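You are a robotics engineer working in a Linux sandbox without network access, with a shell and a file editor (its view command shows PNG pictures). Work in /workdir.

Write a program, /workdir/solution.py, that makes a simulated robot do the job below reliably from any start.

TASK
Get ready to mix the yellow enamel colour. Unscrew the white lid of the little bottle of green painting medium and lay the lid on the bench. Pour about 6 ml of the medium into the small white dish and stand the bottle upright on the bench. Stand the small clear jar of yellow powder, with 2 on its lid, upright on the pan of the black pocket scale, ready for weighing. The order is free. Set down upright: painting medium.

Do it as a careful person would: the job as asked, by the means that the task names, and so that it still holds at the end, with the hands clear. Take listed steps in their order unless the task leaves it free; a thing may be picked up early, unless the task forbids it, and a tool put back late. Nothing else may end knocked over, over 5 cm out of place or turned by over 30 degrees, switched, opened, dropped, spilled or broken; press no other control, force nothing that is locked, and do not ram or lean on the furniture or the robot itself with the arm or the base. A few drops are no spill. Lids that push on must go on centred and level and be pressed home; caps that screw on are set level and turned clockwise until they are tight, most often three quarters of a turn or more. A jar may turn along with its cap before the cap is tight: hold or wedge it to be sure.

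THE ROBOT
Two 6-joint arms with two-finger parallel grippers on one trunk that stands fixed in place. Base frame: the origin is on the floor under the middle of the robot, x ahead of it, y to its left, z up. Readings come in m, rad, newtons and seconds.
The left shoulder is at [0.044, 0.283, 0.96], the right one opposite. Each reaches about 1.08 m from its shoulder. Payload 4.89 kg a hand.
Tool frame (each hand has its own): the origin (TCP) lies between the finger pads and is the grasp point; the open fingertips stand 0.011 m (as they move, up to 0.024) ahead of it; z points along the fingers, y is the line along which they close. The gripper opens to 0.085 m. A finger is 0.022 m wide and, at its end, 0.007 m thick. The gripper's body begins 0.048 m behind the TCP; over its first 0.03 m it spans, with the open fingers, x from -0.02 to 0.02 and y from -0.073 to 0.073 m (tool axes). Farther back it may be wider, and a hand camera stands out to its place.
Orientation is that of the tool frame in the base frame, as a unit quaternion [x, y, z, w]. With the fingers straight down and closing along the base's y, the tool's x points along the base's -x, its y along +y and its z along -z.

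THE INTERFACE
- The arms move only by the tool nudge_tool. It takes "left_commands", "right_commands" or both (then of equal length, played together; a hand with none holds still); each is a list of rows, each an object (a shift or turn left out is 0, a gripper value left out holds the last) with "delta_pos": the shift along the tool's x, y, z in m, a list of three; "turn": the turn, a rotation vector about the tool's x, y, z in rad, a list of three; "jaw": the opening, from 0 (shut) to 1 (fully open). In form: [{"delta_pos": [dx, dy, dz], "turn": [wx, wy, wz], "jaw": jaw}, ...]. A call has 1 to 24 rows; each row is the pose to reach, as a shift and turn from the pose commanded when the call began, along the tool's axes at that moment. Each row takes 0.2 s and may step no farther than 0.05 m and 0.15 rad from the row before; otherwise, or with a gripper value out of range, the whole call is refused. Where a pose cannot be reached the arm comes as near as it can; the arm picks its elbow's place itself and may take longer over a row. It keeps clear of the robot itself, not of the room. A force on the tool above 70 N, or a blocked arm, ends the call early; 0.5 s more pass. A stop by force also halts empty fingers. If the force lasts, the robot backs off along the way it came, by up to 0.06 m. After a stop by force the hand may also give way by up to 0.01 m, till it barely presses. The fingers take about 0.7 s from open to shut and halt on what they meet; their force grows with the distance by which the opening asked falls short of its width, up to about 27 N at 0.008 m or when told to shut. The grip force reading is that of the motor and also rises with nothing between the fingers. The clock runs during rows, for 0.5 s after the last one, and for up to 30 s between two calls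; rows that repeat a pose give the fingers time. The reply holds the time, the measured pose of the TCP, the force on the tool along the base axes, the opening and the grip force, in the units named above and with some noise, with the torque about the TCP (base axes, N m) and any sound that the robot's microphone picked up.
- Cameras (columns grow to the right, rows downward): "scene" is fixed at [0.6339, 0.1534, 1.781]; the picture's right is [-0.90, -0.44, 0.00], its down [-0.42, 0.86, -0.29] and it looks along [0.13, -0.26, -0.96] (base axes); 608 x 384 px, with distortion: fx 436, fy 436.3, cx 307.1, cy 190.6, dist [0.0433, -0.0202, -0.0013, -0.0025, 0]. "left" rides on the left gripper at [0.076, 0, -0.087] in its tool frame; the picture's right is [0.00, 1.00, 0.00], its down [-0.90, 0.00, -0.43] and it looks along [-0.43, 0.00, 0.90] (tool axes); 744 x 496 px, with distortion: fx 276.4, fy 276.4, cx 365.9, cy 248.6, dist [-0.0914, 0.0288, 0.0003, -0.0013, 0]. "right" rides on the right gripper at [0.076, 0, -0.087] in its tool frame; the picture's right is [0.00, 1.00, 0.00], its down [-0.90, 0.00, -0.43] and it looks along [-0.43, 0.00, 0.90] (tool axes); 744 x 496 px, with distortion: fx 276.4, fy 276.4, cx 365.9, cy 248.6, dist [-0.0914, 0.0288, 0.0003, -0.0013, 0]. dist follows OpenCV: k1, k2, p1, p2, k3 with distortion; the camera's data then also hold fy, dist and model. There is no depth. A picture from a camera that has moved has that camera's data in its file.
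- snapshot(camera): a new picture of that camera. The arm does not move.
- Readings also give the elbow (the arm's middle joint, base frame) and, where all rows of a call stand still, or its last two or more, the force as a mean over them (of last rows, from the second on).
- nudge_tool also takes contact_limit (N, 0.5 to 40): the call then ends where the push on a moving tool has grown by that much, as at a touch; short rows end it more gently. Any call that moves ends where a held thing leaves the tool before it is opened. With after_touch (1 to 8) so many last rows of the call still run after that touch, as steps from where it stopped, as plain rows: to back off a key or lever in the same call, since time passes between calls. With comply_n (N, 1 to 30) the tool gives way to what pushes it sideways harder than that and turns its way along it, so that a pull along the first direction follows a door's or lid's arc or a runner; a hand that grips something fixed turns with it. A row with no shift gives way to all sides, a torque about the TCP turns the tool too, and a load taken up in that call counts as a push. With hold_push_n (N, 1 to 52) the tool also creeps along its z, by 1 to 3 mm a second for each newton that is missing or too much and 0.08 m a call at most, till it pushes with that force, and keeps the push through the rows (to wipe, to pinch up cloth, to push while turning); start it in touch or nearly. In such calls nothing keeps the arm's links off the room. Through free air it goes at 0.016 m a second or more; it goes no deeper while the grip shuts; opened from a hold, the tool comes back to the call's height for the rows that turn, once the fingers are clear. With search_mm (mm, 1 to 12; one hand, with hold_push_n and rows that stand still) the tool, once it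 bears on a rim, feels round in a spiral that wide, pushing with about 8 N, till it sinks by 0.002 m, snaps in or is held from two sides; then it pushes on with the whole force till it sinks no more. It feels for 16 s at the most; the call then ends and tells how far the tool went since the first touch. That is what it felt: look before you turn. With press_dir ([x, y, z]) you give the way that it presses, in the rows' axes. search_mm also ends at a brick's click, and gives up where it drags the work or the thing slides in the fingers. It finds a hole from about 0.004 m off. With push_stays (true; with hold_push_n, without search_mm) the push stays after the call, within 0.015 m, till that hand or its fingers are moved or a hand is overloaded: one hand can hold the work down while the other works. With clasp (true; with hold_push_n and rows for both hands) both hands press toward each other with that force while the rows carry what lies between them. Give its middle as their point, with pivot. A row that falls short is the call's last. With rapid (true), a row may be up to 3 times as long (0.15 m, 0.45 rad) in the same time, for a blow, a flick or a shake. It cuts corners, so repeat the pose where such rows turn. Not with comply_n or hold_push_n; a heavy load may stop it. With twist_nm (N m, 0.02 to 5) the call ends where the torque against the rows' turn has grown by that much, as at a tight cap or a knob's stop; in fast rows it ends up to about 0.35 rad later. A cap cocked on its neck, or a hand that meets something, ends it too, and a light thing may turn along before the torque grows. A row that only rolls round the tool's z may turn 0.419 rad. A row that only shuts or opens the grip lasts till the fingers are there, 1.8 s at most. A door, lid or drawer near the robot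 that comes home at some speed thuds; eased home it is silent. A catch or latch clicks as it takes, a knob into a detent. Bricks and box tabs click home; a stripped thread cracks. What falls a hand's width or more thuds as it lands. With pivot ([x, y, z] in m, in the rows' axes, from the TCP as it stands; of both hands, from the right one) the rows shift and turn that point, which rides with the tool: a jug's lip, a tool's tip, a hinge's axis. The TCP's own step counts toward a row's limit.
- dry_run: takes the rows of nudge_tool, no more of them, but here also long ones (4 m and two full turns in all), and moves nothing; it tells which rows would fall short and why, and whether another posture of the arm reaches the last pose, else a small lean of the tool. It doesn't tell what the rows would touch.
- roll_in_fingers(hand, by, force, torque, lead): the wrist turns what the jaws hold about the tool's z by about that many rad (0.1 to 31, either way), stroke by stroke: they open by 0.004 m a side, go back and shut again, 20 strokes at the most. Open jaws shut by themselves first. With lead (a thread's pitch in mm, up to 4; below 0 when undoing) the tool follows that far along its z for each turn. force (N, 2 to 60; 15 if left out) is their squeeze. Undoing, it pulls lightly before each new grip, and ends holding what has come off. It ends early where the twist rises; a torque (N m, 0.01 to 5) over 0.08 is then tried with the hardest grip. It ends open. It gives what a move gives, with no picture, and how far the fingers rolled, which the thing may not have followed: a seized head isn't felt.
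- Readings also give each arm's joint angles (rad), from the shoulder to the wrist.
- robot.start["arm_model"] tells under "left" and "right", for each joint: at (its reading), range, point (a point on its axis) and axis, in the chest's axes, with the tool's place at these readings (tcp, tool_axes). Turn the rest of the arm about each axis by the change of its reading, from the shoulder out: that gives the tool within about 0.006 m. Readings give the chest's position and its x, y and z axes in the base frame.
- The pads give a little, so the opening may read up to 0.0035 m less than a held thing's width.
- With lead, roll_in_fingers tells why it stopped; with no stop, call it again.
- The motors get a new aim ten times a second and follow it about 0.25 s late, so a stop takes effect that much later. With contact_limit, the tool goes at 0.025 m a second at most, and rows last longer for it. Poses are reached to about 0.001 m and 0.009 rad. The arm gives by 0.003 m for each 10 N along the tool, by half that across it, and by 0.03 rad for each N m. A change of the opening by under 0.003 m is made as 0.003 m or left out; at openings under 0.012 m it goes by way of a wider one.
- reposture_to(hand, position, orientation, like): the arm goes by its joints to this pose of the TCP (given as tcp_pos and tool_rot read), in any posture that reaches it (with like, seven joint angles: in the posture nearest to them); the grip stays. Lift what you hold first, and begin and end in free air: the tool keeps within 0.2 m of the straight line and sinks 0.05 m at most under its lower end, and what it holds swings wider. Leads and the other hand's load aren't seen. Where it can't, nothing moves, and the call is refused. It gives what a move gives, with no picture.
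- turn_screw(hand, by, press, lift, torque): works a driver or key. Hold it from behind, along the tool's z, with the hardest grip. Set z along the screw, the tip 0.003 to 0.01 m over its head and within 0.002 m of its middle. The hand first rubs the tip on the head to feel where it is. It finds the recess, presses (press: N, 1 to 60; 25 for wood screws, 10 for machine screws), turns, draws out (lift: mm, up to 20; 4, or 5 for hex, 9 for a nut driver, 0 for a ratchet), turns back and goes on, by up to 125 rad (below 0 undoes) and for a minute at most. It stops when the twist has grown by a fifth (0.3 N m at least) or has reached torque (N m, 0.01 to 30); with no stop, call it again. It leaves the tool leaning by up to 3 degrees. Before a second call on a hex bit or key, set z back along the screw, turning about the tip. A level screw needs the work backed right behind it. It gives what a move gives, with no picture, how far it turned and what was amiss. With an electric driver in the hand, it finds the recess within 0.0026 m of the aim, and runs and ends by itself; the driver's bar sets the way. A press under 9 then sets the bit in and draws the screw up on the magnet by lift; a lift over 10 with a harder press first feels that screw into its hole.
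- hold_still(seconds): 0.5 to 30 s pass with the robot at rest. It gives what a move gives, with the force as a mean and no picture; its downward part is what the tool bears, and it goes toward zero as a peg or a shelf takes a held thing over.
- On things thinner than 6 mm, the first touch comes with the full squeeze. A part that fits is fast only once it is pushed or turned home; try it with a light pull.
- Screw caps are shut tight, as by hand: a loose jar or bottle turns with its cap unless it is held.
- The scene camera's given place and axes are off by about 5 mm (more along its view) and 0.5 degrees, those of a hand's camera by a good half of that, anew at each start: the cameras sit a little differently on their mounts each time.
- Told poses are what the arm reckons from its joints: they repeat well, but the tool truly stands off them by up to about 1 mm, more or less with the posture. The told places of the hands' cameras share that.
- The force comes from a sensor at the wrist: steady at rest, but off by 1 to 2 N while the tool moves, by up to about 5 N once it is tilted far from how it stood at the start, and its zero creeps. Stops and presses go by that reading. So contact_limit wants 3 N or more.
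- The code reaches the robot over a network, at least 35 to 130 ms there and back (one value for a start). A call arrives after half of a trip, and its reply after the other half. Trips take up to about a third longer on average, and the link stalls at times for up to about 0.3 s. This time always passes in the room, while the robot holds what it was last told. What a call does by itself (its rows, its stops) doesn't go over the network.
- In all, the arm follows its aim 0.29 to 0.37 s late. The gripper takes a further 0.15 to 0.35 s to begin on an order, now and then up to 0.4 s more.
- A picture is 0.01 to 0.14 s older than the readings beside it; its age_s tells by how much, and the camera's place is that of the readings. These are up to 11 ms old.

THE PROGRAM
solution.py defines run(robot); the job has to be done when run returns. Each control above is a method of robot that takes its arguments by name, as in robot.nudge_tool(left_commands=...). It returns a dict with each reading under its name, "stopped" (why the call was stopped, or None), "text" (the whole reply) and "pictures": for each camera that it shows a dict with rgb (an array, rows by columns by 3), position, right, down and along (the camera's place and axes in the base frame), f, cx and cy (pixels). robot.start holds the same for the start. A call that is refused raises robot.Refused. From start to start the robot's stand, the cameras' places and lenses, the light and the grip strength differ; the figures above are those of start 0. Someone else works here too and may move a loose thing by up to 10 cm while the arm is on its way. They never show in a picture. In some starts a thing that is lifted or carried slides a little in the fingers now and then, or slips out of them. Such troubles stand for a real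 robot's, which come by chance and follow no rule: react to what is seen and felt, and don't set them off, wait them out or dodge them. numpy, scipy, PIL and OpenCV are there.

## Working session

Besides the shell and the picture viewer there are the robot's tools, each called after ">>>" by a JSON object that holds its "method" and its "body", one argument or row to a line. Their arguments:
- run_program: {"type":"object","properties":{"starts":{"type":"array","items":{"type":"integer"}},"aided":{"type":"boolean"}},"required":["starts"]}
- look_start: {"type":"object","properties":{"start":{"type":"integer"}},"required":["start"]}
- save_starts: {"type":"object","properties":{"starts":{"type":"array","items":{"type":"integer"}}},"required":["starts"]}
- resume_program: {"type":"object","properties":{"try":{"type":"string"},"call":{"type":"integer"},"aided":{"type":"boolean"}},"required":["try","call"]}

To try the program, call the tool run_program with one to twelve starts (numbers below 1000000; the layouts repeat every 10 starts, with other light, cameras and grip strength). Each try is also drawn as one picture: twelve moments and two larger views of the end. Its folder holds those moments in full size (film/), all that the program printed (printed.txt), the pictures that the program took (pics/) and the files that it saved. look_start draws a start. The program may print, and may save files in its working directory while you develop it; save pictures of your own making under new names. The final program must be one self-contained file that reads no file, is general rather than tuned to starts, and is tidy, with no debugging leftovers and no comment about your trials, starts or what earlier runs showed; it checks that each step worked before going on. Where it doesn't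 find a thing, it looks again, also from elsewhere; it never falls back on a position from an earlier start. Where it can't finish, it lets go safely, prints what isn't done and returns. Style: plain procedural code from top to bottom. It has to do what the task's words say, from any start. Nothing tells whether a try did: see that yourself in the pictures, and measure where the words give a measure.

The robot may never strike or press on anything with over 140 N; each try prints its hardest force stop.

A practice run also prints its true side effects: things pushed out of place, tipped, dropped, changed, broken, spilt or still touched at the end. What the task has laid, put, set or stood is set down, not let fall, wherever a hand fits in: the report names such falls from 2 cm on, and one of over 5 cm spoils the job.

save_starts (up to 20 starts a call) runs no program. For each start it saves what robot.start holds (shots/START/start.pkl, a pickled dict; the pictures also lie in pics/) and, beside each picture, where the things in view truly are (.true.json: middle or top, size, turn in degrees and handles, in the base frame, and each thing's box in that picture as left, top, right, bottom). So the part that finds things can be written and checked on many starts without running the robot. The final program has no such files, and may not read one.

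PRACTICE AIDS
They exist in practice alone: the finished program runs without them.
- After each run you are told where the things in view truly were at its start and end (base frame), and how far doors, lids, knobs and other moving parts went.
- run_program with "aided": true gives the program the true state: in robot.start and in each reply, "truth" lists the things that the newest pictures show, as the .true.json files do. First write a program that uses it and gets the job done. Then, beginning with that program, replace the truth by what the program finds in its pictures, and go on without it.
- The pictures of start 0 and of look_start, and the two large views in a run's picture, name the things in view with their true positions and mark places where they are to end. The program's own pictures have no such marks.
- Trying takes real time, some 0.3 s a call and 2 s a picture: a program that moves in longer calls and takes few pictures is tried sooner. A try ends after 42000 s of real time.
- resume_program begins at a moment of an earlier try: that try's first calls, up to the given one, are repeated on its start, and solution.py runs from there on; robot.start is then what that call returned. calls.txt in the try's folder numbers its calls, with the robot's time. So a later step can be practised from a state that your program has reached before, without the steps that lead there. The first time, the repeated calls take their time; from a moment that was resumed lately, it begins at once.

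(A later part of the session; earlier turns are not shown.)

View /workdir/pics/m.png

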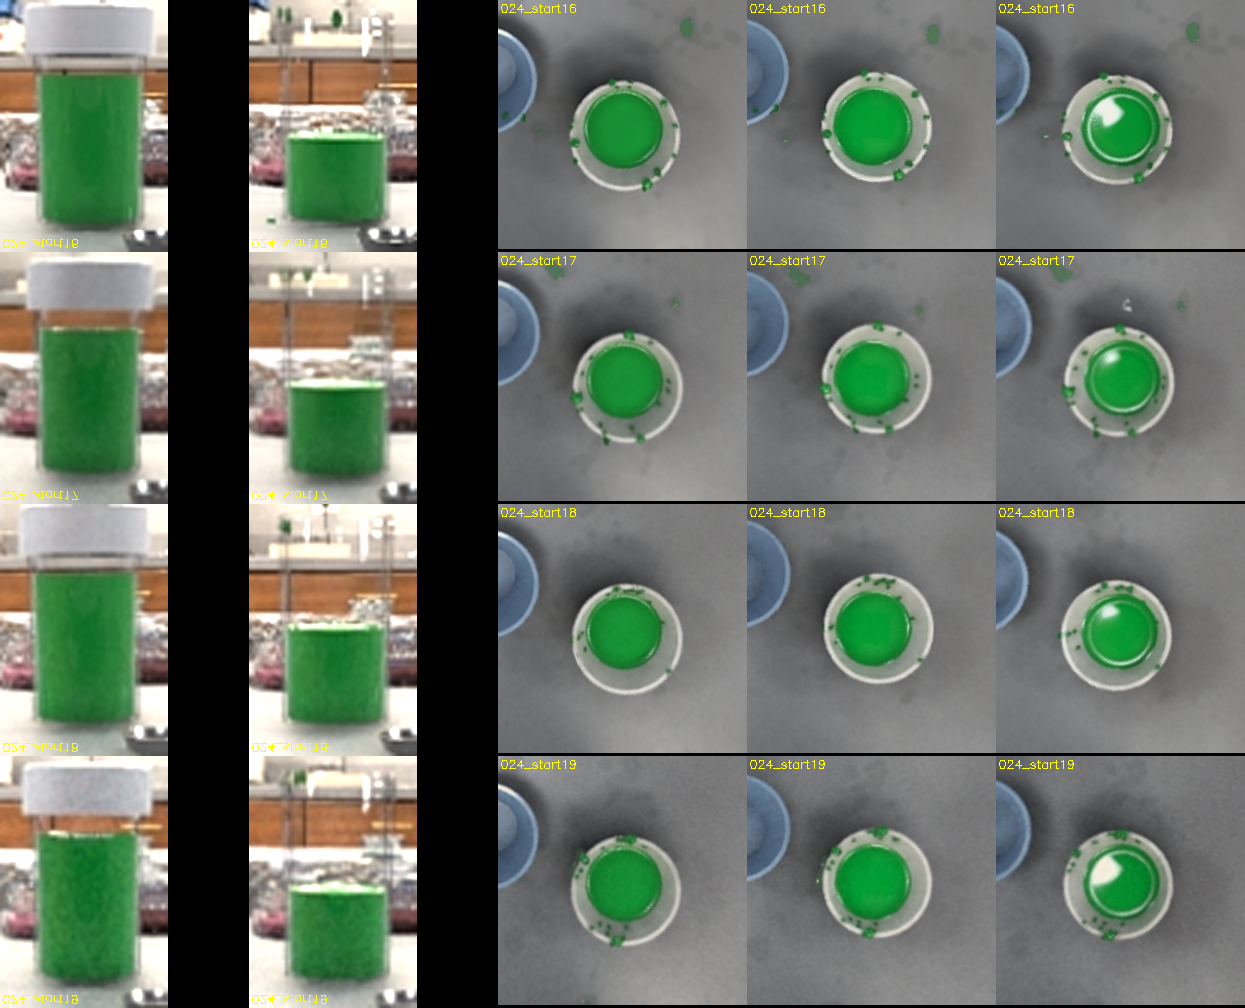

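```bash
cd /workdir; ls; ls dev src runs | head -120; wc -l src/*; cat dev/build.sh
```

```text
__pycache__
dev
pics
runs
shots
solution.py
src
start0
dev:
base.py
build.sh
cal.py
e1.py
e2.py
e3.py
e4.py
e5.py
e6.py
e7.py
e8.py
e9.py
ed.py
fix.pkl
fix2.pkl
geo.py
h.py
kin.py
lv.py
meas.py
mkexp.py
mont.py
pourev.py
src_v1
t1.py
t2.py
t3.py
t4.py
t5.py
tagm.py
v1.py
v10.py
v11.py
v12.py
v13.py
v2.py
v3.py
v4.py
v5.py
v6.py
v7.py
v8.py
v9.py
x1.py
x2.py

runs:
002_start1
003_start1
004_start1
005_start1
006_start1
007_start1
008_start0
008_start2
008_start3
008_start4
009_start2
010_start2
011_start2
012_start2
013_start5
013_start6
013_start7
014_start10
014_start11
014_start12
014_start13
014_start14
014_start15
014_start8
014_start9
015_start14
016_start14
017_start14
018_start14
019_start14
020_start14
021_start14
022_start14
022_start8
022_start9
023_start9
024_start16
024_start17
024_start18
024_start19

src:
a_head.py
b_cam.py
c_see.py
d_find.py
e_plan.py
f_move.py
g_task.py
z_dev.py
  122 src/a_head.py
  134 src/b_cam.py
   68 src/c_see.py
  141 src/d_find.py
  218 src/e_plan.py
   69 src/f_move.py
  392 src/g_task.py
   68 src/z_dev.py
 1212 total
#!/bin/bash
# build.sh [dev]
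cd /workdir/src
if [ "$1" = dev ]; then cat [a-z]_*.py > ../solution.py; else cat [a-y]_*.py > ../solution.py; fi
python3 -m py_compile ../solution.py && wc -l ../solution.py
```

```bash
cd /workdir; cat src/a_head.py src/b_cam.py src/c_see.py
```

```text
"""Gets the yellow enamel colour ready for mixing.

The jar of yellow powder goes onto the pan of the scale. Then the left hand holds the
bottle of medium while the right hand unscrews the lid and lays it down, and the left
hand pours the dose into the white dish and stands the bottle on the bench.

Lengths are in metres, angles in radians and volumes in millilitres. The place of a
thing is the middle of its foot.
"""
import itertools
import math

import cv2
import numpy as np
from scipy import ndimage
from scipy.optimize import least_squares
from scipy.sparse import coo_matrix, csgraph
from scipy.spatial.transform import Rotation

DOSE, DOSE_SLACK = 6.0, 0.9

BOTTLE_RADIUS, BOTTLE_HEIGHT, BORE_RADIUS, BOTTLE_FLOOR = 0.014, 0.050, 0.0125, 0.002
LID_RADIUS, LID_HEIGHT, LID_TOP, LID_PITCH = 0.016, 0.011, 0.052, 0.0025
JAR_RADIUS, JAR_HEIGHT, POWDER_RADIUS, POWDER_MIDDLE = 0.0185, 0.018, 0.0165, 0.005
DISH_RADIUS, DISH_HEIGHT, DISH_FLOOR, DISH_FLOOR_RADIUS, DISH_FLARE = 0.025, 0.020, 0.002, 0.013, 0.556
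SCALE_LENGTH, SCALE_WIDTH, SCALE_HEIGHT, PAN_HEIGHT, PAN_OFFSET = 0.135, 0.095, 0.015, 0.019, 0.020
SIZES = {"bottle": (LID_RADIUS, LID_TOP), "open bottle": (BOTTLE_RADIUS, BOTTLE_HEIGHT),
         "lid": (LID_RADIUS, LID_HEIGHT), "jar": (JAR_RADIUS, JAR_HEIGHT),
         "dish": (DISH_RADIUS, DISH_HEIGHT), "pan": (SCALE_WIDTH / 2, PAN_HEIGHT)}
ML_PER_METRE = 1e6 * math.pi * BORE_RADIUS ** 2

POUR_HEAD = 0.0027   # how high the medium still stands over the lip when the bottle is tipped back
POUR_SHORT = 0.008   # the lip stays this far short of the dish's middle, as the stream runs ahead
POUR_ROWS = 4        # how long the bottle stays tipped
POUR_GAP = 0.0045    # room under the tipped bottle
CARRY_GAP = 0.012    # room under a carried thing
HAND_GAP = 0.008     # room under the hand that carries it
SIDE_HEADING, SIDE_LEAN = math.radians(-103), math.radians(69)
SIDE_OPENING, STAND_OFF = 0.048, 0.06
TOP_PLAY = 0.018     # how much wider than a thing the fingers open to take it from above

# The left hand's poses for looking round (x, y, height, heading, lean); the right hand mirrors them.
LOOKOUTS = ((0.66, 0.24, 0.23, 180, -25), (0.76, 0.16, 0.24, 180, 0), (0.72, 0.06, 0.22, 140, -20),
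            (0.73, 0.10, 0.20, 90, 20), (0.77, 0.20, 0.20, 235, 20), (0.82, 0.20, 0.22, 265, 35))

FULL_OPENING = 0.085
MAP_CELL = 0.003
UP = np.array([0.0, 0.0, 1.0])
LEVEL = np.array([1.0, 1.0, 0.0])
SIDE = {"left": 1, "right": -1}

NOW = {}     # the newest readings
WORLD = {}   # what has been measured of the cameras and the bench
PLACES = {}  # where each thing of the job was last seen or put


# ---------------------------------------------------------------- geometry

def toward(heading):
    """The level unit vector of a heading, or of each of several."""
    return np.stack([np.cos(heading), np.sin(heading), np.zeros_like(heading)], -1)


def turned(vector):
    return cv2.Rodrigues(np.array(vector, float))[0]


def turn_between(first, second):
    """The rotation vector, in the first axes, that leads to the second."""
    return Rotation.from_matrix(first.T @ second).as_rotvec()


def apart(a, b):
    """The distance between places, seen from above."""
    return np.linalg.norm((a - b) * LEVEL, axis=-1)


def at_height(position, height):
    return position * LEVEL + height * UP


def tool_axes(heading, lean=0.0):
    """Fingers that lean from straight down toward the heading, the camera on that side."""
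    z = math.sin(lean) * toward(heading) - math.cos(lean) * UP
    x = math.cos(lean) * toward(heading) + math.sin(lean) * UP
    return np.column_stack([x, np.cross(z, x), z])


def note(reply):
    NOW.update(reply)
    return reply


def pose(hand):
    return np.array(NOW[hand + "_tcp_pos"], float), Rotation.from_quat(NOW[hand + "_tool_rot"]).as_matrix()


def opening(hand):
    return NOW[hand + "_grip_width"]


AROUND = toward(np.linspace(0, 2 * math.pi, 72, endpoint=False))
DOWN = tool_axes(math.pi)


def between(first, last, share):
    """Axes on the way from the first to the last. They turn by way of the rest pose, so the wrist never winds up."""
    return DOWN @ turned((1 - share) * turn_between(DOWN, first) + share * turn_between(DOWN, last))


def line(start, goal, step=0.035, turn=0.12):
    """Poses from one to another, without the first."""
    swing = np.linalg.norm(turn_between(DOWN, goal[1]) - turn_between(DOWN, start[1]))
    count = math.ceil(max(np.linalg.norm(goal[0] - start[0]) / step, swing / turn, 1))
    return [(start[0] + share * (goal[0] - start[0]), between(start[1], goal[1], share))
            for share in np.arange(1, count + 1) / count]


def path(corners, step=0.035, turn=0.12):
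    return [one for start, goal in zip(corners, corners[1:]) for one in line(start, goal, step, turn)]


# ---------------------------------------------------------------- cameras

def project(picture, points):
    seen = (points - picture["place"]) @ picture["axes"] @ picture["lens"].T
    return seen[..., :2] / np.maximum(seen[..., 2:], 1e-6)


def rays(picture, pixels):
    pixels = np.concatenate([pixels, np.ones_like(pixels[..., :1])], -1)
    return pixels @ np.linalg.inv(picture["lens"]).T @ picture["axes"].T


def sample(picture, image, points):
    """The values of a one-channel image where the points show; NaN where they don't."""
    pixels = project(picture, points)
    image = np.where(picture["clear"], image, np.nan)
    return ndimage.map_coordinates(image, [pixels[..., 1], pixels[..., 0]], order=1, cval=np.nan)


def develop(shot, camera):
    """Takes the distortion out of a shot and marks what the fingers leave clear."""
    lens = np.array([[shot["f"], 0, shot["cx"]], [0, shot.get("fy", shot["f"]), shot["cy"]], [0, 0, 1]])
    rows, columns = shot["rgb"].shape[:2]
    maps = cv2.initUndistortRectifyMap(lens, np.array(shot.get("dist", np.zeros(5))), None, lens,
                                       (columns, rows), cv2.CV_32FC1)
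    picture = {"rgb": cv2.remap(shot["rgb"].astype(np.float32), *maps, cv2.INTER_CUBIC).clip(1, 255),
               "clear": np.ones((rows, columns), bool), "lens": lens, "place": np.array(shot["position"]),
               "axes": np.column_stack([shot["right"], shot["down"], shot["along"]])}
    if camera in SIDE:
        position, axes = pose(camera)
        eye = (picture["place"] - position) @ axes
        sight = rays(picture, np.dstack(np.meshgrid(np.arange(columns), np.arange(rows)))) @ axes
        passes = eye + sight * (0.012 - eye[0]) / np.minimum(sight[..., :1], -1e-6)
        aside = abs(passes[..., 1]) - opening(camera) / 2
        behind = fingertip(opening(camera)) - passes[..., 2]
        picture["clear"] = ((behind < -0.009) | (aside > 0.02 + 0.6 * behind)
                            | (aside < -0.13 * opening(camera)) & (behind < 0.045))
    return picture


def fingertip(width):
    """How far the fingertips stand ahead of the TCP at an opening."""
    return 0.024 - 0.013 * (width / FULL_OPENING) ** 2.5


def remount(picture, error):
    """The picture with its camera shifted and turned in its own axes."""
    return dict(picture, place=picture["place"] + picture["axes"] @ error[:3],
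                axes=picture["axes"] @ turned(error[3:]))


def crossing(first, first_pixels, second, second_pixels):
    """Where pairs of rays meet, by how much they miss each other, and how far off that is."""
    u, v = rays(first, first_pixels), rays(second, second_pixels)
    normal = np.cross(u, v)
    size = np.linalg.norm(normal, axis=1) + 1e-9
    base = second["place"] - first["place"]
    depths = np.array([(np.cross(base, w) * normal).sum(1) / size ** 2 for w in (v, u)])
    return first["place"] + depths[0][:, None] * u, normal @ base / size, depths


def match_views(pictures, farthest):
    """For each two pictures, their numbers and the pixels at which they show the same points."""
    sift = cv2.SIFT_create(contrastThreshold=0.02, enable_precise_upscale=True)
    features = []
    for picture in pictures:
        grey = cv2.normalize(picture["rgb"].mean(2), None, 0, 255, cv2.NORM_MINMAX, cv2.CV_8U)
        marks = [mark for mark in sift.detect(grey, picture["clear"].astype(np.uint8)) if mark.size < 12]
        marks, looks = sift.compute(grey, marks)
        features.append((np.array([mark.pt for mark in marks]), looks))
    pairs = []
    for i, j in itertools.combinations(range(len(pictures)), 2):
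        if min(len(features[i][0]), len(features[j][0])) < 2:
            continue
        matches = [best for best, rival in cv2.BFMatcher().knnMatch(features[i][1], features[j][1], 2)
                   if best.distance < 0.8 * rival.distance]
        here = features[i][0][[match.queryIdx for match in matches]]
        there = features[j][0][[match.trainIdx for match in matches]]
        _, miss, depths = crossing(pictures[i], here, pictures[j], there)
        good = (abs(miss) < 0.015) & (depths.min(0) > 0.14) & (depths.max(0) < farthest)
        pairs.append((i, here[good], j, there[good]))
    if sum(len(pair[1]) for pair in pairs) < 5:
        raise RuntimeError("the cameras show too little of the bench")
    return pairs


def calibrate(pictures):
    """The error of a camera's mount that makes its views agree, and the points they share."""
    pairs = match_views(pictures, 0.55)

    def crossings(error):
        views = [remount(picture, error) for picture in pictures]
        return [crossing(views[i], here, views[j], there) for i, here, j, there in pairs]

    def misses(error):
        pixels = [miss / np.hypot(*depths) * pictures[0]["lens"][0, 0] for _, miss, depths in crossings(error)]
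        return np.concatenate(pixels + [error[:3] / 0.01, error[3:] / 0.02])

    error = np.zeros(6)
    for slack in (2.0, 0.3):
        error = least_squares(misses, error, loss="cauchy", f_scale=slack, x_scale=0.003).x
    points = np.vstack([found[0] for found in crossings(error)])
    return error, points[abs(misses(error)[:-6]) < 0.5]


def top_view(picture, corner, shape, cell, image=None):
    """A level plane as seen from straight above (rows along x, columns along y), and where it shows."""
    plane = np.column_stack([[0, cell, 0], [cell, 0, 0], corner - picture["place"]])
    warp = picture["lens"] @ picture["axes"].T @ plane
    flags = cv2.WARP_INVERSE_MAP | cv2.INTER_LINEAR
    view = cv2.warpPerspective(picture["rgb"] if image is None else image, warp, shape[::-1], flags=flags,
                               borderMode=cv2.BORDER_REPLICATE)
    shows = cv2.warpPerspective(picture["clear"].astype(np.uint8), warp, shape[::-1], flags=flags)
    ahead = warp[2, 1] * np.arange(shape[0])[:, None] + warp[2, 0] * np.arange(shape[1]) + warp[2, 2]
    return view, (shows > 0) & (ahead > 0)


def snapshot(robot, hand):
    note(robot.hold_still(seconds=0.5))
    return develop(note(robot.snapshot(camera=hand))["pictures"][hand], hand)


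def correct(picture, hand):
    """Takes the mount's error and the colour cast out, so that the bench comes out near (1, 1, 1)."""
    rgb = picture["rgb"] / WORLD[hand + " cast"]
    grey = rgb.mean(2)[picture["clear"]]
    exposure = np.median(grey[grey > 0.65 * np.percentile(grey, 70)])
    return dict(remount(picture, WORLD[hand + " mount"]), rgb=rgb / exposure)


def look(robot, hand):
    return correct(snapshot(robot, hand), hand)


# ---------------------------------------------------------------- seeing

def brightness(rgb):
    return np.log(rgb.mean(-1) + 0.1)


def greenness(rgb):
    return (rgb[..., 1] - np.maximum(rgb[..., 0], rgb[..., 2])) / (rgb[..., 1] + 0.1)


def yellowness(rgb):
    """Positive for yellow, negative for tan, orange and green."""
    red, green, blue = rgb[..., 0], rgb[..., 1], rgb[..., 2]
    return (green - blue - 2 * abs(red - green - 0.35 * (green - blue))) / (green + 0.1)


def disc(radius, cell):
    span = np.arange(-round(radius / cell), round(radius / cell) + 1) * cell
    return (np.hypot(span[:, None], span) <= radius + cell / 4).astype(np.uint8)


def disc_mean(image, radius, cell):
    kernel = disc(radius, cell)
    return cv2.filter2D(image.astype(np.float32), -1, kernel / kernel.sum())


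def clutter(picture):
    """1 where a picture shows something other than wide, smooth, grey bench."""
    logs = np.log(cv2.GaussianBlur(picture["rgb"], (0, 0), 1.0) + 0.1)
    grey = logs.mean(2)
    edges = np.hypot(cv2.Sobel(grey, -1, 1, 0), cv2.Sobel(grey, -1, 0, 1)) / 8
    tint = np.hypot(logs[..., 0] - logs[..., 1], logs[..., 2] - logs[..., 1])
    marked = ((edges > 0.028) | (tint > 0.12) | (grey < -0.5)).astype(np.uint8)
    marked = cv2.morphologyEx(marked, cv2.MORPH_CLOSE, np.ones((5, 5))) > 0
    patches, _ = ndimage.label(~marked)
    marked |= np.bincount(patches.ravel())[patches] < 0.03 * patches.size
    return marked.astype(np.float32)


def map_bench(pictures):
    """Maps where the bench is bare, and how tall things stand, by the height at which the views agree on edges."""
    corner, shape = WORLD["grid"][0, 0], WORLD["grid"].shape[:2]

    def level_views(images, height):
        return map(np.array, zip(*(top_view(picture, corner + height * UP, shape, MAP_CELL, image)
                                   for picture, image in zip(pictures, images))))

    views, shows = level_views([clutter(picture) for picture in pictures], 0)
    patches, _ = ndimage.label(ndimage.binary_opening((views * shows).sum(0) < 0.79 * shows.sum(0), iterations=2))
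    bare = patches == 1 + np.bincount(patches.ravel())[1:].argmax()
    edge = (bare.mean(1) > 0.3).argmax() + 2
    bare[:edge] = False

    greys = [brightness(cv2.GaussianBlur(picture["rgb"], (0, 0), 1.2)) for picture in pictures]
    heights, agreement = np.arange(0.002, 0.12, 0.004), []
    for height in heights:
        views, shows = level_views(greys, height)
        slopes = np.gradient(views, axis=1) + 1j * np.gradient(views, axis=2)
        common = (slopes / (abs(slopes) + 0.03) * shows).sum(0) / np.maximum(shows.sum(0), len(pictures) / 2)
        agreement.append(cv2.blur(abs(common) ** 2, (5, 5)) * (1 - 2.5 * height))
    tall = ndimage.median_filter(heights[np.argmax(agreement, 0)] * (np.max(agreement, 0) > 0.17), 7)
    tall[:edge] = 0
    for name in ("jar", "bottle", "dish"):
        beyond = apart(WORLD["grid"], PLACES[name]) - SIZES[name][0]
        bare[beyond < 0.01], tall[beyond < 0.025] = True, 0
    WORLD.update(bare=bare, tall=cv2.dilate(tall * ~bare, disc(0.024, MAP_CELL)) * ~bare)
```

```bash
cd /workdir; cat src/d_find.py src/e_plan.py
```

```text
def plane_of(pictures, middle, reach, cell):
    """A square of places round a middle, and a function that averages a cue over its top views."""
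    span = np.arange(-round(reach / cell), round(reach / cell) + 1) * cell
    places = middle + np.dstack(np.meshgrid(span, span, [0], indexing="ij"))

    def gather(height, cue):
        total, count = 0, 0
        for picture in pictures:
            view, shows = top_view(picture, places[0, 0] + height * UP, places.shape[:2], cell)
            total, count = total + cue(view) * shows, count + shows
        return (total / np.maximum(count, max(1, len(pictures) / 4))).astype(np.float32)

    return places, gather


def rim_match(gather, height, radius, cell):
    """How much of a bright disc's edge shows round each place, up to 1."""
    def slopes(view):
        slope = np.array(np.gradient(cv2.GaussianBlur(brightness(view), (0, 0), 0.0008 / cell), cell))
        return slope / (np.hypot(*slope) + 25)

    span = np.arange(-round(radius / cell) - 3, round(radius / cell) + 4) * cell
    outward = np.array(np.meshgrid(span, span, indexing="ij"))
    ring = np.exp(-((np.hypot(*outward) - radius) / (0.7 * cell)) ** 2)
    return -sum(cv2.filter2D(slope, -1, way * ring / ring.sum() / radius)
                for slope, way in zip(gather(height, slopes), outward))


def colourless(view):
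    return (np.ptp(view, axis=2) < 0.2 * view.max(2)) & (view.min(2) > 0.6)


def green(view):
    return greenness(view) > 0.15


def match_bottle(gather, cell):
    medium = disc_mean(gather(0.005, green), BORE_RADIUS, cell)
    white = disc_mean(gather(LID_TOP, colourless), 0.8 * LID_RADIUS, cell)
    return rim_match(gather, LID_TOP, LID_RADIUS, cell) * (medium > 0.15) * (white > 0.7)


def blob_match(mask, radius, cell):
    """How well a mask fills a disc round each place and ends there, up to 1."""
    return 2 * disc_mean(mask, radius, cell) - 4 * disc_mean(mask, 2 * radius, cell)


def match_open_bottle(gather, cell):
    return blob_match(gather(BOTTLE_FLOOR, green) * gather(WORLD["level"] - 0.002, green), BORE_RADIUS, cell)


def match_lid(gather, cell):
    white = disc_mean(gather(LID_HEIGHT, colourless), 0.8 * LID_RADIUS, cell)
    return rim_match(gather, LID_HEIGHT, LID_RADIUS, cell) * (white > 0.9)


def match_dish(gather, cell):
    white = gather(DISH_HEIGHT, lambda view: colourless(view) | (greenness(view) > 0.1))
    return rim_match(gather, DISH_HEIGHT, DISH_RADIUS, cell) * (disc_mean(white, 0.8 * DISH_RADIUS, cell) > 0.6)


def match_jar(gather, cell):
    yellow = gather(POWDER_MIDDLE, lambda view: yellowness(cv2.GaussianBlur(view, (0, 0), 0.001 / cell)) > 0.12)
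    return blob_match(cv2.morphologyEx(yellow, cv2.MORPH_CLOSE, disc(POWDER_RADIUS, cell)), POWDER_RADIUS, cell)


def match_pan(gather, cell):
    """The scale is a dark slab on lighter ground, with its pale green display beside the pan."""
    dark = gather(SCALE_HEIGHT, lambda view: np.clip((0.8 - view.max(2)) / 0.25, 0, 1))
    pale = 0.4 + gather(SCALE_HEIGHT, lambda view: ((greenness(view) > 0.03) & (view.min(2) > 0.6)) - 0.4)
    span = np.arange(-round(0.115 / cell), round(0.115 / cell) + 1) * cell
    best = 0
    for way in AROUND:
        along, across = span[:, None] * way[0] + span * way[1], span * way[0] - span[:, None] * way[1]
        beyond = np.maximum(abs(along - PAN_OFFSET) - SCALE_LENGTH / 2, abs(across) - SCALE_WIDTH / 2)
        frame, ground, display = (cv2.filter2D(image, -1, part / part.sum()) for image, part in (
            (dark, abs(beyond + 0.003) < 0.003), (dark, abs(beyond - 0.007) < 0.005),
            (pale, (abs(along - 0.066) < 0.006) & (abs(across) < 0.018))))
        best = np.maximum(best, (frame - ground) * np.clip(2 * display, 0.55, 1))
    return best


# How each thing is matched, the score that finds it, and the score that confirms it where it is partly hidden.
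MATCHES = {"bottle": (match_bottle, 0.55, 0.5), "open bottle": (match_open_bottle, 0.45, 0.3),
           "lid": (match_lid, 0.55, 0.45), "jar": (match_jar, 0.35, 0.25),
           "dish": (match_dish, 0.6, 0.42), "pan": (match_pan, 0.45, 0.16)}


def best_match(name, pictures, middle, reach, cell):
    """The score and the place of the best match of a thing within reach of a middle."""
    places, gather = plane_of(pictures, middle, reach + 2.2 * SIZES[name][0], cell)
    possible = apart(places, middle) <= reach
    if name in ("open bottle", "lid"):
        possible &= apart(places, PLACES["dish"]) > DISH_RADIUS
    scores = np.where(possible, MATCHES[name][0](gather, cell), -1)
    return scores.max(), places.reshape(-1, 3)[scores.argmax()]


def spot(name, pictures, middle, reach):
    """Whether the pictures show a thing within reach of a middle. Notes its place if they show it well."""
    score, place = best_match(name, pictures, middle, reach + 0.003, 0.002)
    if name != "pan":
        score, place = best_match(name, pictures, place, 0.005, 0.0005)
    _, sure, faint = MATCHES[name]
    if score >= sure and apart(place, middle) < reach:
        PLACES[name] = place
        return True
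    return score >= faint and name in PLACES and apart(place, PLACES[name]) < 0.25 * SIZES[name][0]


def still_there(name, picture):
    return spot(name, [picture], PLACES[name], 0.6 * SIZES[name][0])


def green_edge(picture, lines):
    """The index along a bundle of lines at which the medium's green ends; None if there's none."""
    excess = sample(picture, picture["rgb"][..., 1] - picture["rgb"][..., ::2].max(2), lines)
    profile = np.median(np.nan_to_num(excess).clip(0), 0)
    if profile.max() < 0.15:
        return None
    return ndimage.gaussian_filter1d(profile, 6, order=1).argmin()


def fill_level(picture, place):
    """The height of the medium in the open bottle, which is upright between the fingers; 0 if none shows."""
    away = place - picture["place"]
    far_wall = place + BORE_RADIUS * toward(math.atan2(away[1], away[0]) + np.linspace(-0.5, 0.5, 15))
    heights = np.arange(0, BOTTLE_HEIGHT, 0.0001)
    return heights[green_edge(dict(picture, clear=True), far_wall[:, None] + heights[:, None] * UP) or 0]


def pool_volume(picture):
    """The volume of medium in the dish, from how far it stands up the flaring wall."""
    radii = np.arange(0.004, DISH_RADIUS - 0.002, 0.0001)
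    depths = np.maximum(radii - DISH_FLOOR_RADIUS, 0) / DISH_FLARE
    edge = green_edge(picture, PLACES["dish"] + radii[:, None] * AROUND[:, None] + (DISH_FLOOR + depths[:, None]) * UP)
    if edge is None:
        return 0.0
    return 1e6 * math.pi / 3 / DISH_FLARE * max(radii[edge] ** 3 - DISH_FLOOR_RADIUS ** 3, 0)


# ---------------------------------------------------------------- planning

def arm_shape(hand, joints):
    """The TCP, the tool's axes, and each joint's point and axis, in the base frame."""
    model = NOW["arm_model"][hand]
    turn, shift = np.array(NOW["chest axes"]).T, np.array(NOW["chest position"])
    points, axes = [], []
    for point, axis, angle in zip(model["point"], model["axis"], joints - model["at"]):
        points.append(turn @ point + shift)
        axes.append(turn @ axis)
        step = turned(axes[-1] * angle)
        turn, shift = step @ turn, step @ (shift - points[-1]) + points[-1]
    return turn @ model["tcp"] + shift, turn @ np.array(model["tool_axes"]).T, np.array(points), np.array(axes)


def reachable(hand, position, axes, bend=0.2):
    """Whether the arm gets to a pose with its elbow bent and its forearm well over the bench."""
    model = NOW["arm_model"][hand]
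    joints = np.array(model["at"], float)
    whole_turn = turn_between(DOWN, axes)
    for step in range(1, 45):
        tcp, tool, points, hinges = arm_shape(hand, joints)
        aim = DOWN @ turned(whole_turn * min(step / 10, 1))
        miss = np.concatenate([position - tcp, 0.3 * tool @ turn_between(tool, aim)])
        if step >= 10 and np.linalg.norm(miss) < 0.0005:
            low, high = np.array(model["range"]).T
            return bool(np.all(abs(joints - (low + high) / 2) <= 0.49 * (high - low)) and joints[3] > bend
                        and abs(math.sin(joints[5])) > 0.25 and points[4, 2] > WORLD["bench"] + 0.12)
        levers = np.vstack([np.cross(hinges, tcp - points).T, 0.3 * hinges.T])
        change = levers.T @ np.linalg.solve(levers @ levers.T + 1e-4 * np.eye(6), miss)
        joints += change / max(1, abs(change).max() / 0.3)
        joints[3] = max(joints[3], 0.15)
    return False


def box_points(low, high):
    spans = [np.linspace(a, b, math.ceil((b - a) / 0.007) + 1) for a, b in zip(low, high)]
    points = np.array(list(itertools.product(*spans)))
    return points[((points == low) | (points == high)).any(1)]


def hand_points(width):
    """Points on the gripper and its camera at an opening, in the tool frame."""
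    pad, tip = width / 2, fingertip(width)
    half = np.vstack([box_points((-0.011, pad, tip - 0.02), (0.011, pad + 0.008, tip)),
                      box_points((-0.013, pad, tip - 0.04), (0.013, pad + 0.02, tip - 0.02)),
                      box_points((-0.018, 0, -0.048), (0.018, pad + 0.032, tip - 0.04)),
                      box_points((-0.02, 0, -0.09), (0.02, pad / 2 + 0.052, -0.048)),
                      box_points((-0.038, 0, -0.15), (0.038, 0.04, -0.09)),
                      box_points((-0.055, 0, -0.12), (-0.038, 0.016, -0.082)),
                      box_points((0.038, 0, -0.12), (0.095, 0.025, -0.078))])
    return np.vstack([half, half * [1, -1, 1]])


def relief(*without):
    """How tall things stand over the bench, a little widened, leaving out those named."""
    tall = WORLD["tall"]
    for name, place in PLACES.items():
        if name not in without:
            radius, height = SIZES[name]
            tall = np.where(apart(WORLD["grid"], place) < radius, place[2] + height - WORLD["bench"], tall)
    return cv2.dilate(tall, disc(0.006, MAP_CELL))


def under(chart, points):
    """A map's values beneath points."""
    cells = (points - WORLD["grid"][0, 0]) / MAP_CELL
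    return ndimage.map_coordinates(chart, [cells[..., 0], cells[..., 1]], order=0, mode="nearest")


def crowding(tall, points):
    """How deep points come within 4 mm of the things on the bench, summed over the points."""
    tops = under(tall, points)
    return ((tops + WORLD["bench"] + 0.004 - points[..., 2]) * (tops > 0.003)).clip(0).sum()


def free_spots(room, near, *without):
    """Places with bare bench all round them and nothing tall nearby, the nearest first."""
    tall = relief(*without)
    bare = WORLD["bare"] & (tall < 0.003) & (cv2.dilate(tall, disc(0.05, MAP_CELL)) < 0.06)
    roomy = ndimage.distance_transform_edt(np.pad(bare, 1))[1:-1, 1:-1] * MAP_CELL > room
    spots = WORLD["grid"][::3, ::3][roomy[::3, ::3]]
    return spots[np.argsort(apart(spots, near))]


def top_grip_height(name):
    """The height of the TCP over the foot of a thing held from above."""
    radius, height = SIZES[name]
    return max(height - 0.014, 0.002) + fingertip(2 * radius)


def top_grip(hand, name, place):
    """The tool's axes that leave most room round a thing held from above; None if it's out of reach."""
    position = place + top_grip_height(name) * UP
    if not (reachable(hand, position, DOWN) and reachable(hand, position + 0.07 * UP, DOWN)):
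        return None
    tall, points = relief(name), hand_points(2 * SIZES[name][0] + TOP_PLAY)
    turn = min(np.radians(np.arange(-90, 91, 15)), key=lambda turn: 0.001 * abs(turn) + crowding(
        tall, position + points @ tool_axes(math.pi + turn).T))
    return tool_axes(math.pi + turn)


def side_grip(place):
    """How crowded the left hand's best grip round the bottle at a place is, and that grip's heading."""
    tall, points = relief("bottle", "open bottle"), hand_points(SIDE_OPENING)
    options = []
    for swing in np.radians(np.arange(-64, 65, 8)):
        position, axes = side_pose(place, SIDE_HEADING + swing)
        way_in = [position - back * axes[:, 2] for back in (0, 0.02, 0.04, STAND_OFF)]
        crowded = max(crowding(tall, tcp + points @ axes.T) for tcp in way_in)
        options.append((crowded + 0.02 * abs(swing), crowded, SIDE_HEADING + swing, way_in, axes))
    if reachable("right", place + 0.11 * UP, DOWN):
        for _, crowded, heading, way_in, axes in sorted(options, key=lambda option: option[0]):
            if reachable("left", way_in[0], axes) and reachable("left", way_in[-1], axes):
                return crowded, heading
    return math.inf, None


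def side_pose(place, heading):
    axes = tool_axes(heading, SIDE_LEAN)
    return place + 0.02 * UP - 0.014 * axes[:, 2], axes


def cheapest_way(toll, start, goal, step):
    """Places a step apart on the way from one to another that pays least toll, both included."""
    cells = np.arange(toll.size).reshape(toll.shape)
    neighbours = ((cells[:-1], cells[1:], 1), (cells[:, :-1], cells[:, 1:], 1),
                  (cells[:-1, :-1], cells[1:, 1:], math.sqrt(2)), (cells[:-1, 1:], cells[1:, :-1], math.sqrt(2)))
    links = sum(coo_matrix((length * toll.take(a).ravel(), (a.ravel(), b.ravel())), (toll.size, toll.size))
                for a, b, length in neighbours)
    first, last = under(cells, np.array([start, goal]))
    _, onward = csgraph.dijkstra(links, directed=False, indices=last, return_predecessors=True)
    way = [first]
    while way[-1] != last:
        way.append(onward[way[-1]])
    places = ndimage.gaussian_filter1d(WORLD["grid"].reshape(-1, 3)[way], 3, axis=0, mode="nearest")
    places = np.vstack([start, places, goal]) * LEVEL
    gone = np.concatenate([[0], np.cumsum(apart(places[1:], places[:-1]))])
    marks = np.linspace(0, gone[-1], math.ceil(gone[-1] / step) + 2)
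    return np.column_stack([np.interp(marks, gone, column) for column in places.T])


def route(name, foot, start, goal, step, turn):
    """Poses that carry a thing, whose foot is given in the tool frame, from a pose to above another.

    The way keeps over bare bench where it can, and rises only as high as is needed to clear things.
    """
    radius, tall, bare = SIZES[name][0], relief(name), WORLD["bare"]
    toll = 1 + 2 * ~bare + 300 * tall + 100 * ~bare.any(1)[:, None]
    places = cheapest_way(cv2.blur(cv2.dilate(toll, disc(radius, MAP_CELL)), (7, 7)),
                          start[0] + start[1] @ foot, goal[0] + goal[1] @ foot, step)
    turns = [between(start[1], goal[1], share) for share in np.linspace(0, 1, len(places))]
    underside = foot + (np.vstack([radius * AROUND, radius / 2 * AROUND]) - (CARRY_GAP - HAND_GAP) * UP) @ goal[1]
    body = np.vstack([hand_points(2 * radius), underside])
    heights = [(under(tall, place + (body - foot) @ axes.T) - body @ axes[2]).max()
               for place, axes in zip(places, turns)]
    heights = WORLD["bench"] + HAND_GAP + ndimage.maximum_filter1d(heights, 5)
    heights[-1] = max(heights[-1], goal[0][2])
    way = [(at_height(place - axes @ foot, height), axes) for place, axes, height in zip(places, turns, heights)]
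    return path([start, way[0]] + way, 1.2 * step, turn)


def tilt_for(level, head):
    """The tilt at which medium that fills the upright bottle to a level stands by a head over the lip."""
    across = np.linspace(-BORE_RADIUS, BORE_RADIUS, 101)
    chords = np.sqrt(np.maximum(BORE_RADIUS ** 2 - across ** 2, 0))
    tilts = np.radians(np.arange(0, 86, 0.5))
    surfaces = BOTTLE_HEIGHT + head / np.cos(tilts) - (BORE_RADIUS - across[:, None]) * np.tan(tilts)
    levels = np.average(surfaces.clip(BOTTLE_FLOOR, BOTTLE_HEIGHT), axis=0, weights=chords)
    return np.interp(-level, -levels, tilts)


def heading_of(axes):
    return math.atan2(axes[1, 2], axes[0, 2])


def pour_poses(tall, grip, plan, ready, tilts):
    """The left hand's poses that tilt the bottle over the dish, and the height of its lip in each.

    The grip is the bottle's foot in the tool frame, and the tool's axes when the bottle is upright.
    The plan is the heading of the tilt, and those of the hand at the outset and from the ready tilt
    on. Up to that tilt the bottle leans over from beside the dish; then its lip stays low over it.
    """
    (foot, upright), (heading, outset, facing) = grip, plan
    lip = BOTTLE_HEIGHT * UP + BOTTLE_RADIUS * toward(heading)
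    wall = (BOTTLE_RADIUS * AROUND[::2, None] + np.linspace(0, BOTTLE_HEIGHT, 51)[:, None] * UP).reshape(-1, 3)
    hand = hand_points(2 * BOTTLE_RADIUS) - foot
    poses, heights = [], []
    for tilt in tilts:
        axes = turned((np.interp(tilt, [ready / 3, ready], [outset, facing]) - heading_of(upright)) * UP) @ upright
        short = POUR_SHORT + BOTTLE_HEIGHT * max(math.sin(ready) - math.sin(tilt), 0)
        aim = PLACES["dish"] - short * toward(heading)
        tip = turned(tilt * np.cross(UP, toward(heading)))
        points = aim + (np.vstack([wall, hand @ axes.T]) - lip) @ tip.T
        tops = np.where(apart(points, PLACES["dish"]) < DISH_RADIUS + 0.0035, DISH_HEIGHT, POUR_GAP)
        heights.append((WORLD["bench"] + np.maximum(under(tall, points), tops) + POUR_GAP - points[:, 2]).max())
        poses.append((aim - tip @ (axes @ foot + lip), tip @ axes))
    heights = np.maximum.accumulate(heights[::-1])[::-1]
    return [(position + height * UP, axes) for (position, axes), height in zip(poses, heights)], heights


def plan_pour(tall, grip, ready, steepest):
    """Of the pours within reach, the plan of that with the lowest lip; None if there is none."""
    own = heading_of(grip[1])
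    options = []
    for heading in own + np.radians(np.arange(-60, 61, 10)):
        outsets = (outset for outset in own + np.radians(sorted(range(-50, 51, 2), key=abs)) if reachable(
            "left", *pour_poses(tall, grip, (heading, outset, outset), ready, [0])[0][0], bend=0.5))
        for outset in itertools.islice(outsets, 1):
            for spin in np.radians(np.arange(-36, 37, 6)):
                plan = (heading, outset, heading + spin)
                poses, heights = pour_poses(tall, grip, plan, ready, [0, ready / 2, ready, steepest])
                cost = heights @ [0.1, 0, 0.3, 0.6] + 0.003 * abs(heading + spin - outset) + 0.006 * abs(spin)
                options.append((cost, plan, poses))
    return next((plan for _, plan, poses in sorted(options, key=lambda option: option[0])
                 if all(reachable("left", *one, bend=0.5) for one in poses[1:])), None)
```

```bash
cd /workdir; cat src/f_move.py; cat src/z_dev.py
```

```text
# ---------------------------------------------------------------- moving

def follow(robot, hand, poses, **options):
    """Takes a hand through poses. True if nothing stopped it and it got there."""
    for first in range(0, len(poses), 24):
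        here, axes = pose(hand)
        batch = poses[first:first + 24]
        rows = [{"delta_pos": ((position - here) @ axes).tolist(), "turn": turn_between(axes, aim).tolist()}
                for position, aim in batch]
        stopped = note(robot.nudge_tool(**{hand + "_commands": rows}, **options))["stopped"]
        if stopped or np.linalg.norm(pose(hand)[0] - batch[-1][0]) > 0.012:
            return False
    return True


def move(robot, hand, position, axes=None, step=0.035, turn=0.12, **options):
    goal = (position, pose(hand)[1] if axes is None else axes)
    return follow(robot, hand, line(pose(hand), goal, step, turn), **options)


def travel(robot, hand, position, axes):
    """Takes an empty hand up, across above the things on the bench, and down to a pose."""
    here, present = pose(hand)
    safe = WORLD["bench"] + 0.125
    corners = [(here, present), (at_height(here, max(here[2], safe)), present),
               (at_height(position, max(position[2], safe)), axes), (position, axes)]
    if not follow(robot, hand, path(corners)):
        raise RuntimeError(f"the {hand} arm was stopped on its way")


def rest_position(hand):
    return np.array([0.46, 0.4 * SIDE[hand], WORLD["bench"] + 0.3])


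def park(robot, hand):
    if np.linalg.norm(pose(hand)[0] - rest_position(hand)) > 0.02:
        travel(robot, hand, rest_position(hand), DOWN)


def set_opening(robot, hand, width):
    note(robot.nudge_tool(**{hand + "_commands": [{"jaw": width / FULL_OPENING}]}))


def holds(hand, radius):
    return abs(opening(hand) - 2 * radius) < 0.004 and NOW[hand + "_finger_force"] > 5


def withdraw(robot, hand, width):
    """Opens a hand and draws it back along its fingers."""
    set_opening(robot, hand, width)
    position, axes = pose(hand)
    move(robot, hand, position - STAND_OFF * axes[:, 2], step=0.015)


def lower(robot, hand, height, radius):
    """Lowers a held thing till it bears, which should be with the TCP at a height. True if it does."""
    here = pose(hand)[0]
    if here[2] > height + 0.016:
        move(robot, hand, at_height(here, height + 0.016), step=0.004, contact_limit=4)
    touch = math.inf
    for _ in range(4):
        if not holds(hand, radius) or move(robot, hand, at_height(here, height - 0.008), step=0.001, contact_limit=3):
            return False
        before, touch = touch, pose(hand)[0][2]
        if touch < height + 0.0015 or before - touch < 0.0015:
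            return holds(hand, radius)
    return False




# ================= development wrapper =================
import pickle, sys, traceback
_LAST = {}
_note, _snapshot, _run, _follow, _spot = note, snapshot, run, follow, spot
def _where():
    return '>'.join(f.name for f in traceback.extract_stack() if f.name in globals() and f.name not in ('run', 'attempt', 'note', '_where', 'snapshot', 'look', 'follow', 'spot'))
def note(r):
    _note(r)
    if r.get('stopped') and 'as much as was asked' not in r['stopped']: print('  STOP', r.get('t'), _where(), r['stopped'])
    for l in r.get('text', '').splitlines():
        if 'sound' in l or 'heard' in l: print('  SOUND', r.get('t'), l)
    for t in r.get('truth') or []:
        n = t['name']
        if n == 'jar lid' or (n.endswith('bottle lid') and holds('left', BOTTLE_RADIUS) and apart(np.array(t['centre']), PLACES.get('bottle', UP)) < 0.004): continue
        c = np.array(t.get('centre', t.get('top')))
        near = [h for h in SIDE if np.linalg.norm(pose(h)[0] - c) < 0.04 and NOW[h + '_finger_force'] > 5 and 'scale' not in n and 'dish' not in n][:1]
        rel = ((c - pose(near[0])[0]) @ pose(near[0])[1] * 1000) if near else c * 1000
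        o = _LAST.get(n)
        if o is None: _LAST[n] = (near, rel)
        elif o[0] != near or abs(rel - o[1]).max() > 1.9:
            print('  TRUTH', NOW['t'], _where(), '|', n, c, 'tilt', t.get('tilt'), 'yaw', t.get('yaw'), near, rel.round(1) if near else '')
            _LAST[n] = (near, rel)
    return r
_N = []
def snapshot(robot, hand):
    p = _snapshot(robot, hand)
    tag = '-'.join(_where().split('>')[-3:]).replace('_', '')
    pickle.dump({'pic': NOW['pictures'][hand], 'now': {k: v for k, v in NOW.items() if k != 'pictures'}, 'places': dict(PLACES), 'world': {k: v for k, v in WORLD.items() if k not in ('grid', 'bare', 'tall')}}, open(f'snap{len(_N):03d}_{hand}_{tag}.pkl', 'wb'))
    _N.append(1)
    return p
_best = best_match
_SC = [0]
def best_match(*a):
    r = _best(*a); _SC[0] = r; return r
def spot(name, pictures, middle, reach):
    ok = _spot(name, pictures, middle, reach)
    print(NOW['t'], f'#{len(_N) - 1}', name, 'OK' if ok else 'NO', f'{_SC[0][0]:.2f}', _SC[0][1].round(4), len(pictures), round(reach, 3))
    return ok
def _wrap(name, fmt):
    f = globals()[name]
    def g(*a, **k):
        r = f(*a, **k); print(NOW['t'], name, fmt(r, a)); return r
    globals()[name] = g
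_POOL = []
_wrap('fill_level', lambda r, a: f'{r * 1000:.1f}')
_wrap('pool_volume', lambda r, a: (_POOL.append(round(float(r), 2)), f'{r:.2f}')[1])
_wrap('plan_pour', lambda r, a: (np.degrees(r).round(1), np.degrees(a[2:]).round(1)))
_wrap('side_grip', lambda r, a: r)
_wrap('attempt', lambda r, a: (_POOL.append(r), r)[1])
SIDEVIEW = True
def sideview(robot):
    B = PLACES.get('bottle', PLACES.get('open bottle'))
    set_opening(robot, 'right', 0.085)
    travel(robot, 'right', B + [-0.105, 0, 0.03], tool_axes(math.pi, math.radians(-45))); snapshot(robot, 'right'); park(robot, 'right')
_survey = survey
def survey(robot):
    _survey(robot)
    if SIDEVIEW: sideview(robot)
def run(robot):
    try:
        _run(robot)
        if SIDEVIEW: sideview(robot)
    except Exception:
        print(traceback.format_exc()[-700:]); _POOL.append('CRASH')
    pickle.dump((WORLD, PLACES), open('world.pkl', 'wb'))
    print(chr(10) * 2000, 'END', NOW['t'], _POOL)
```

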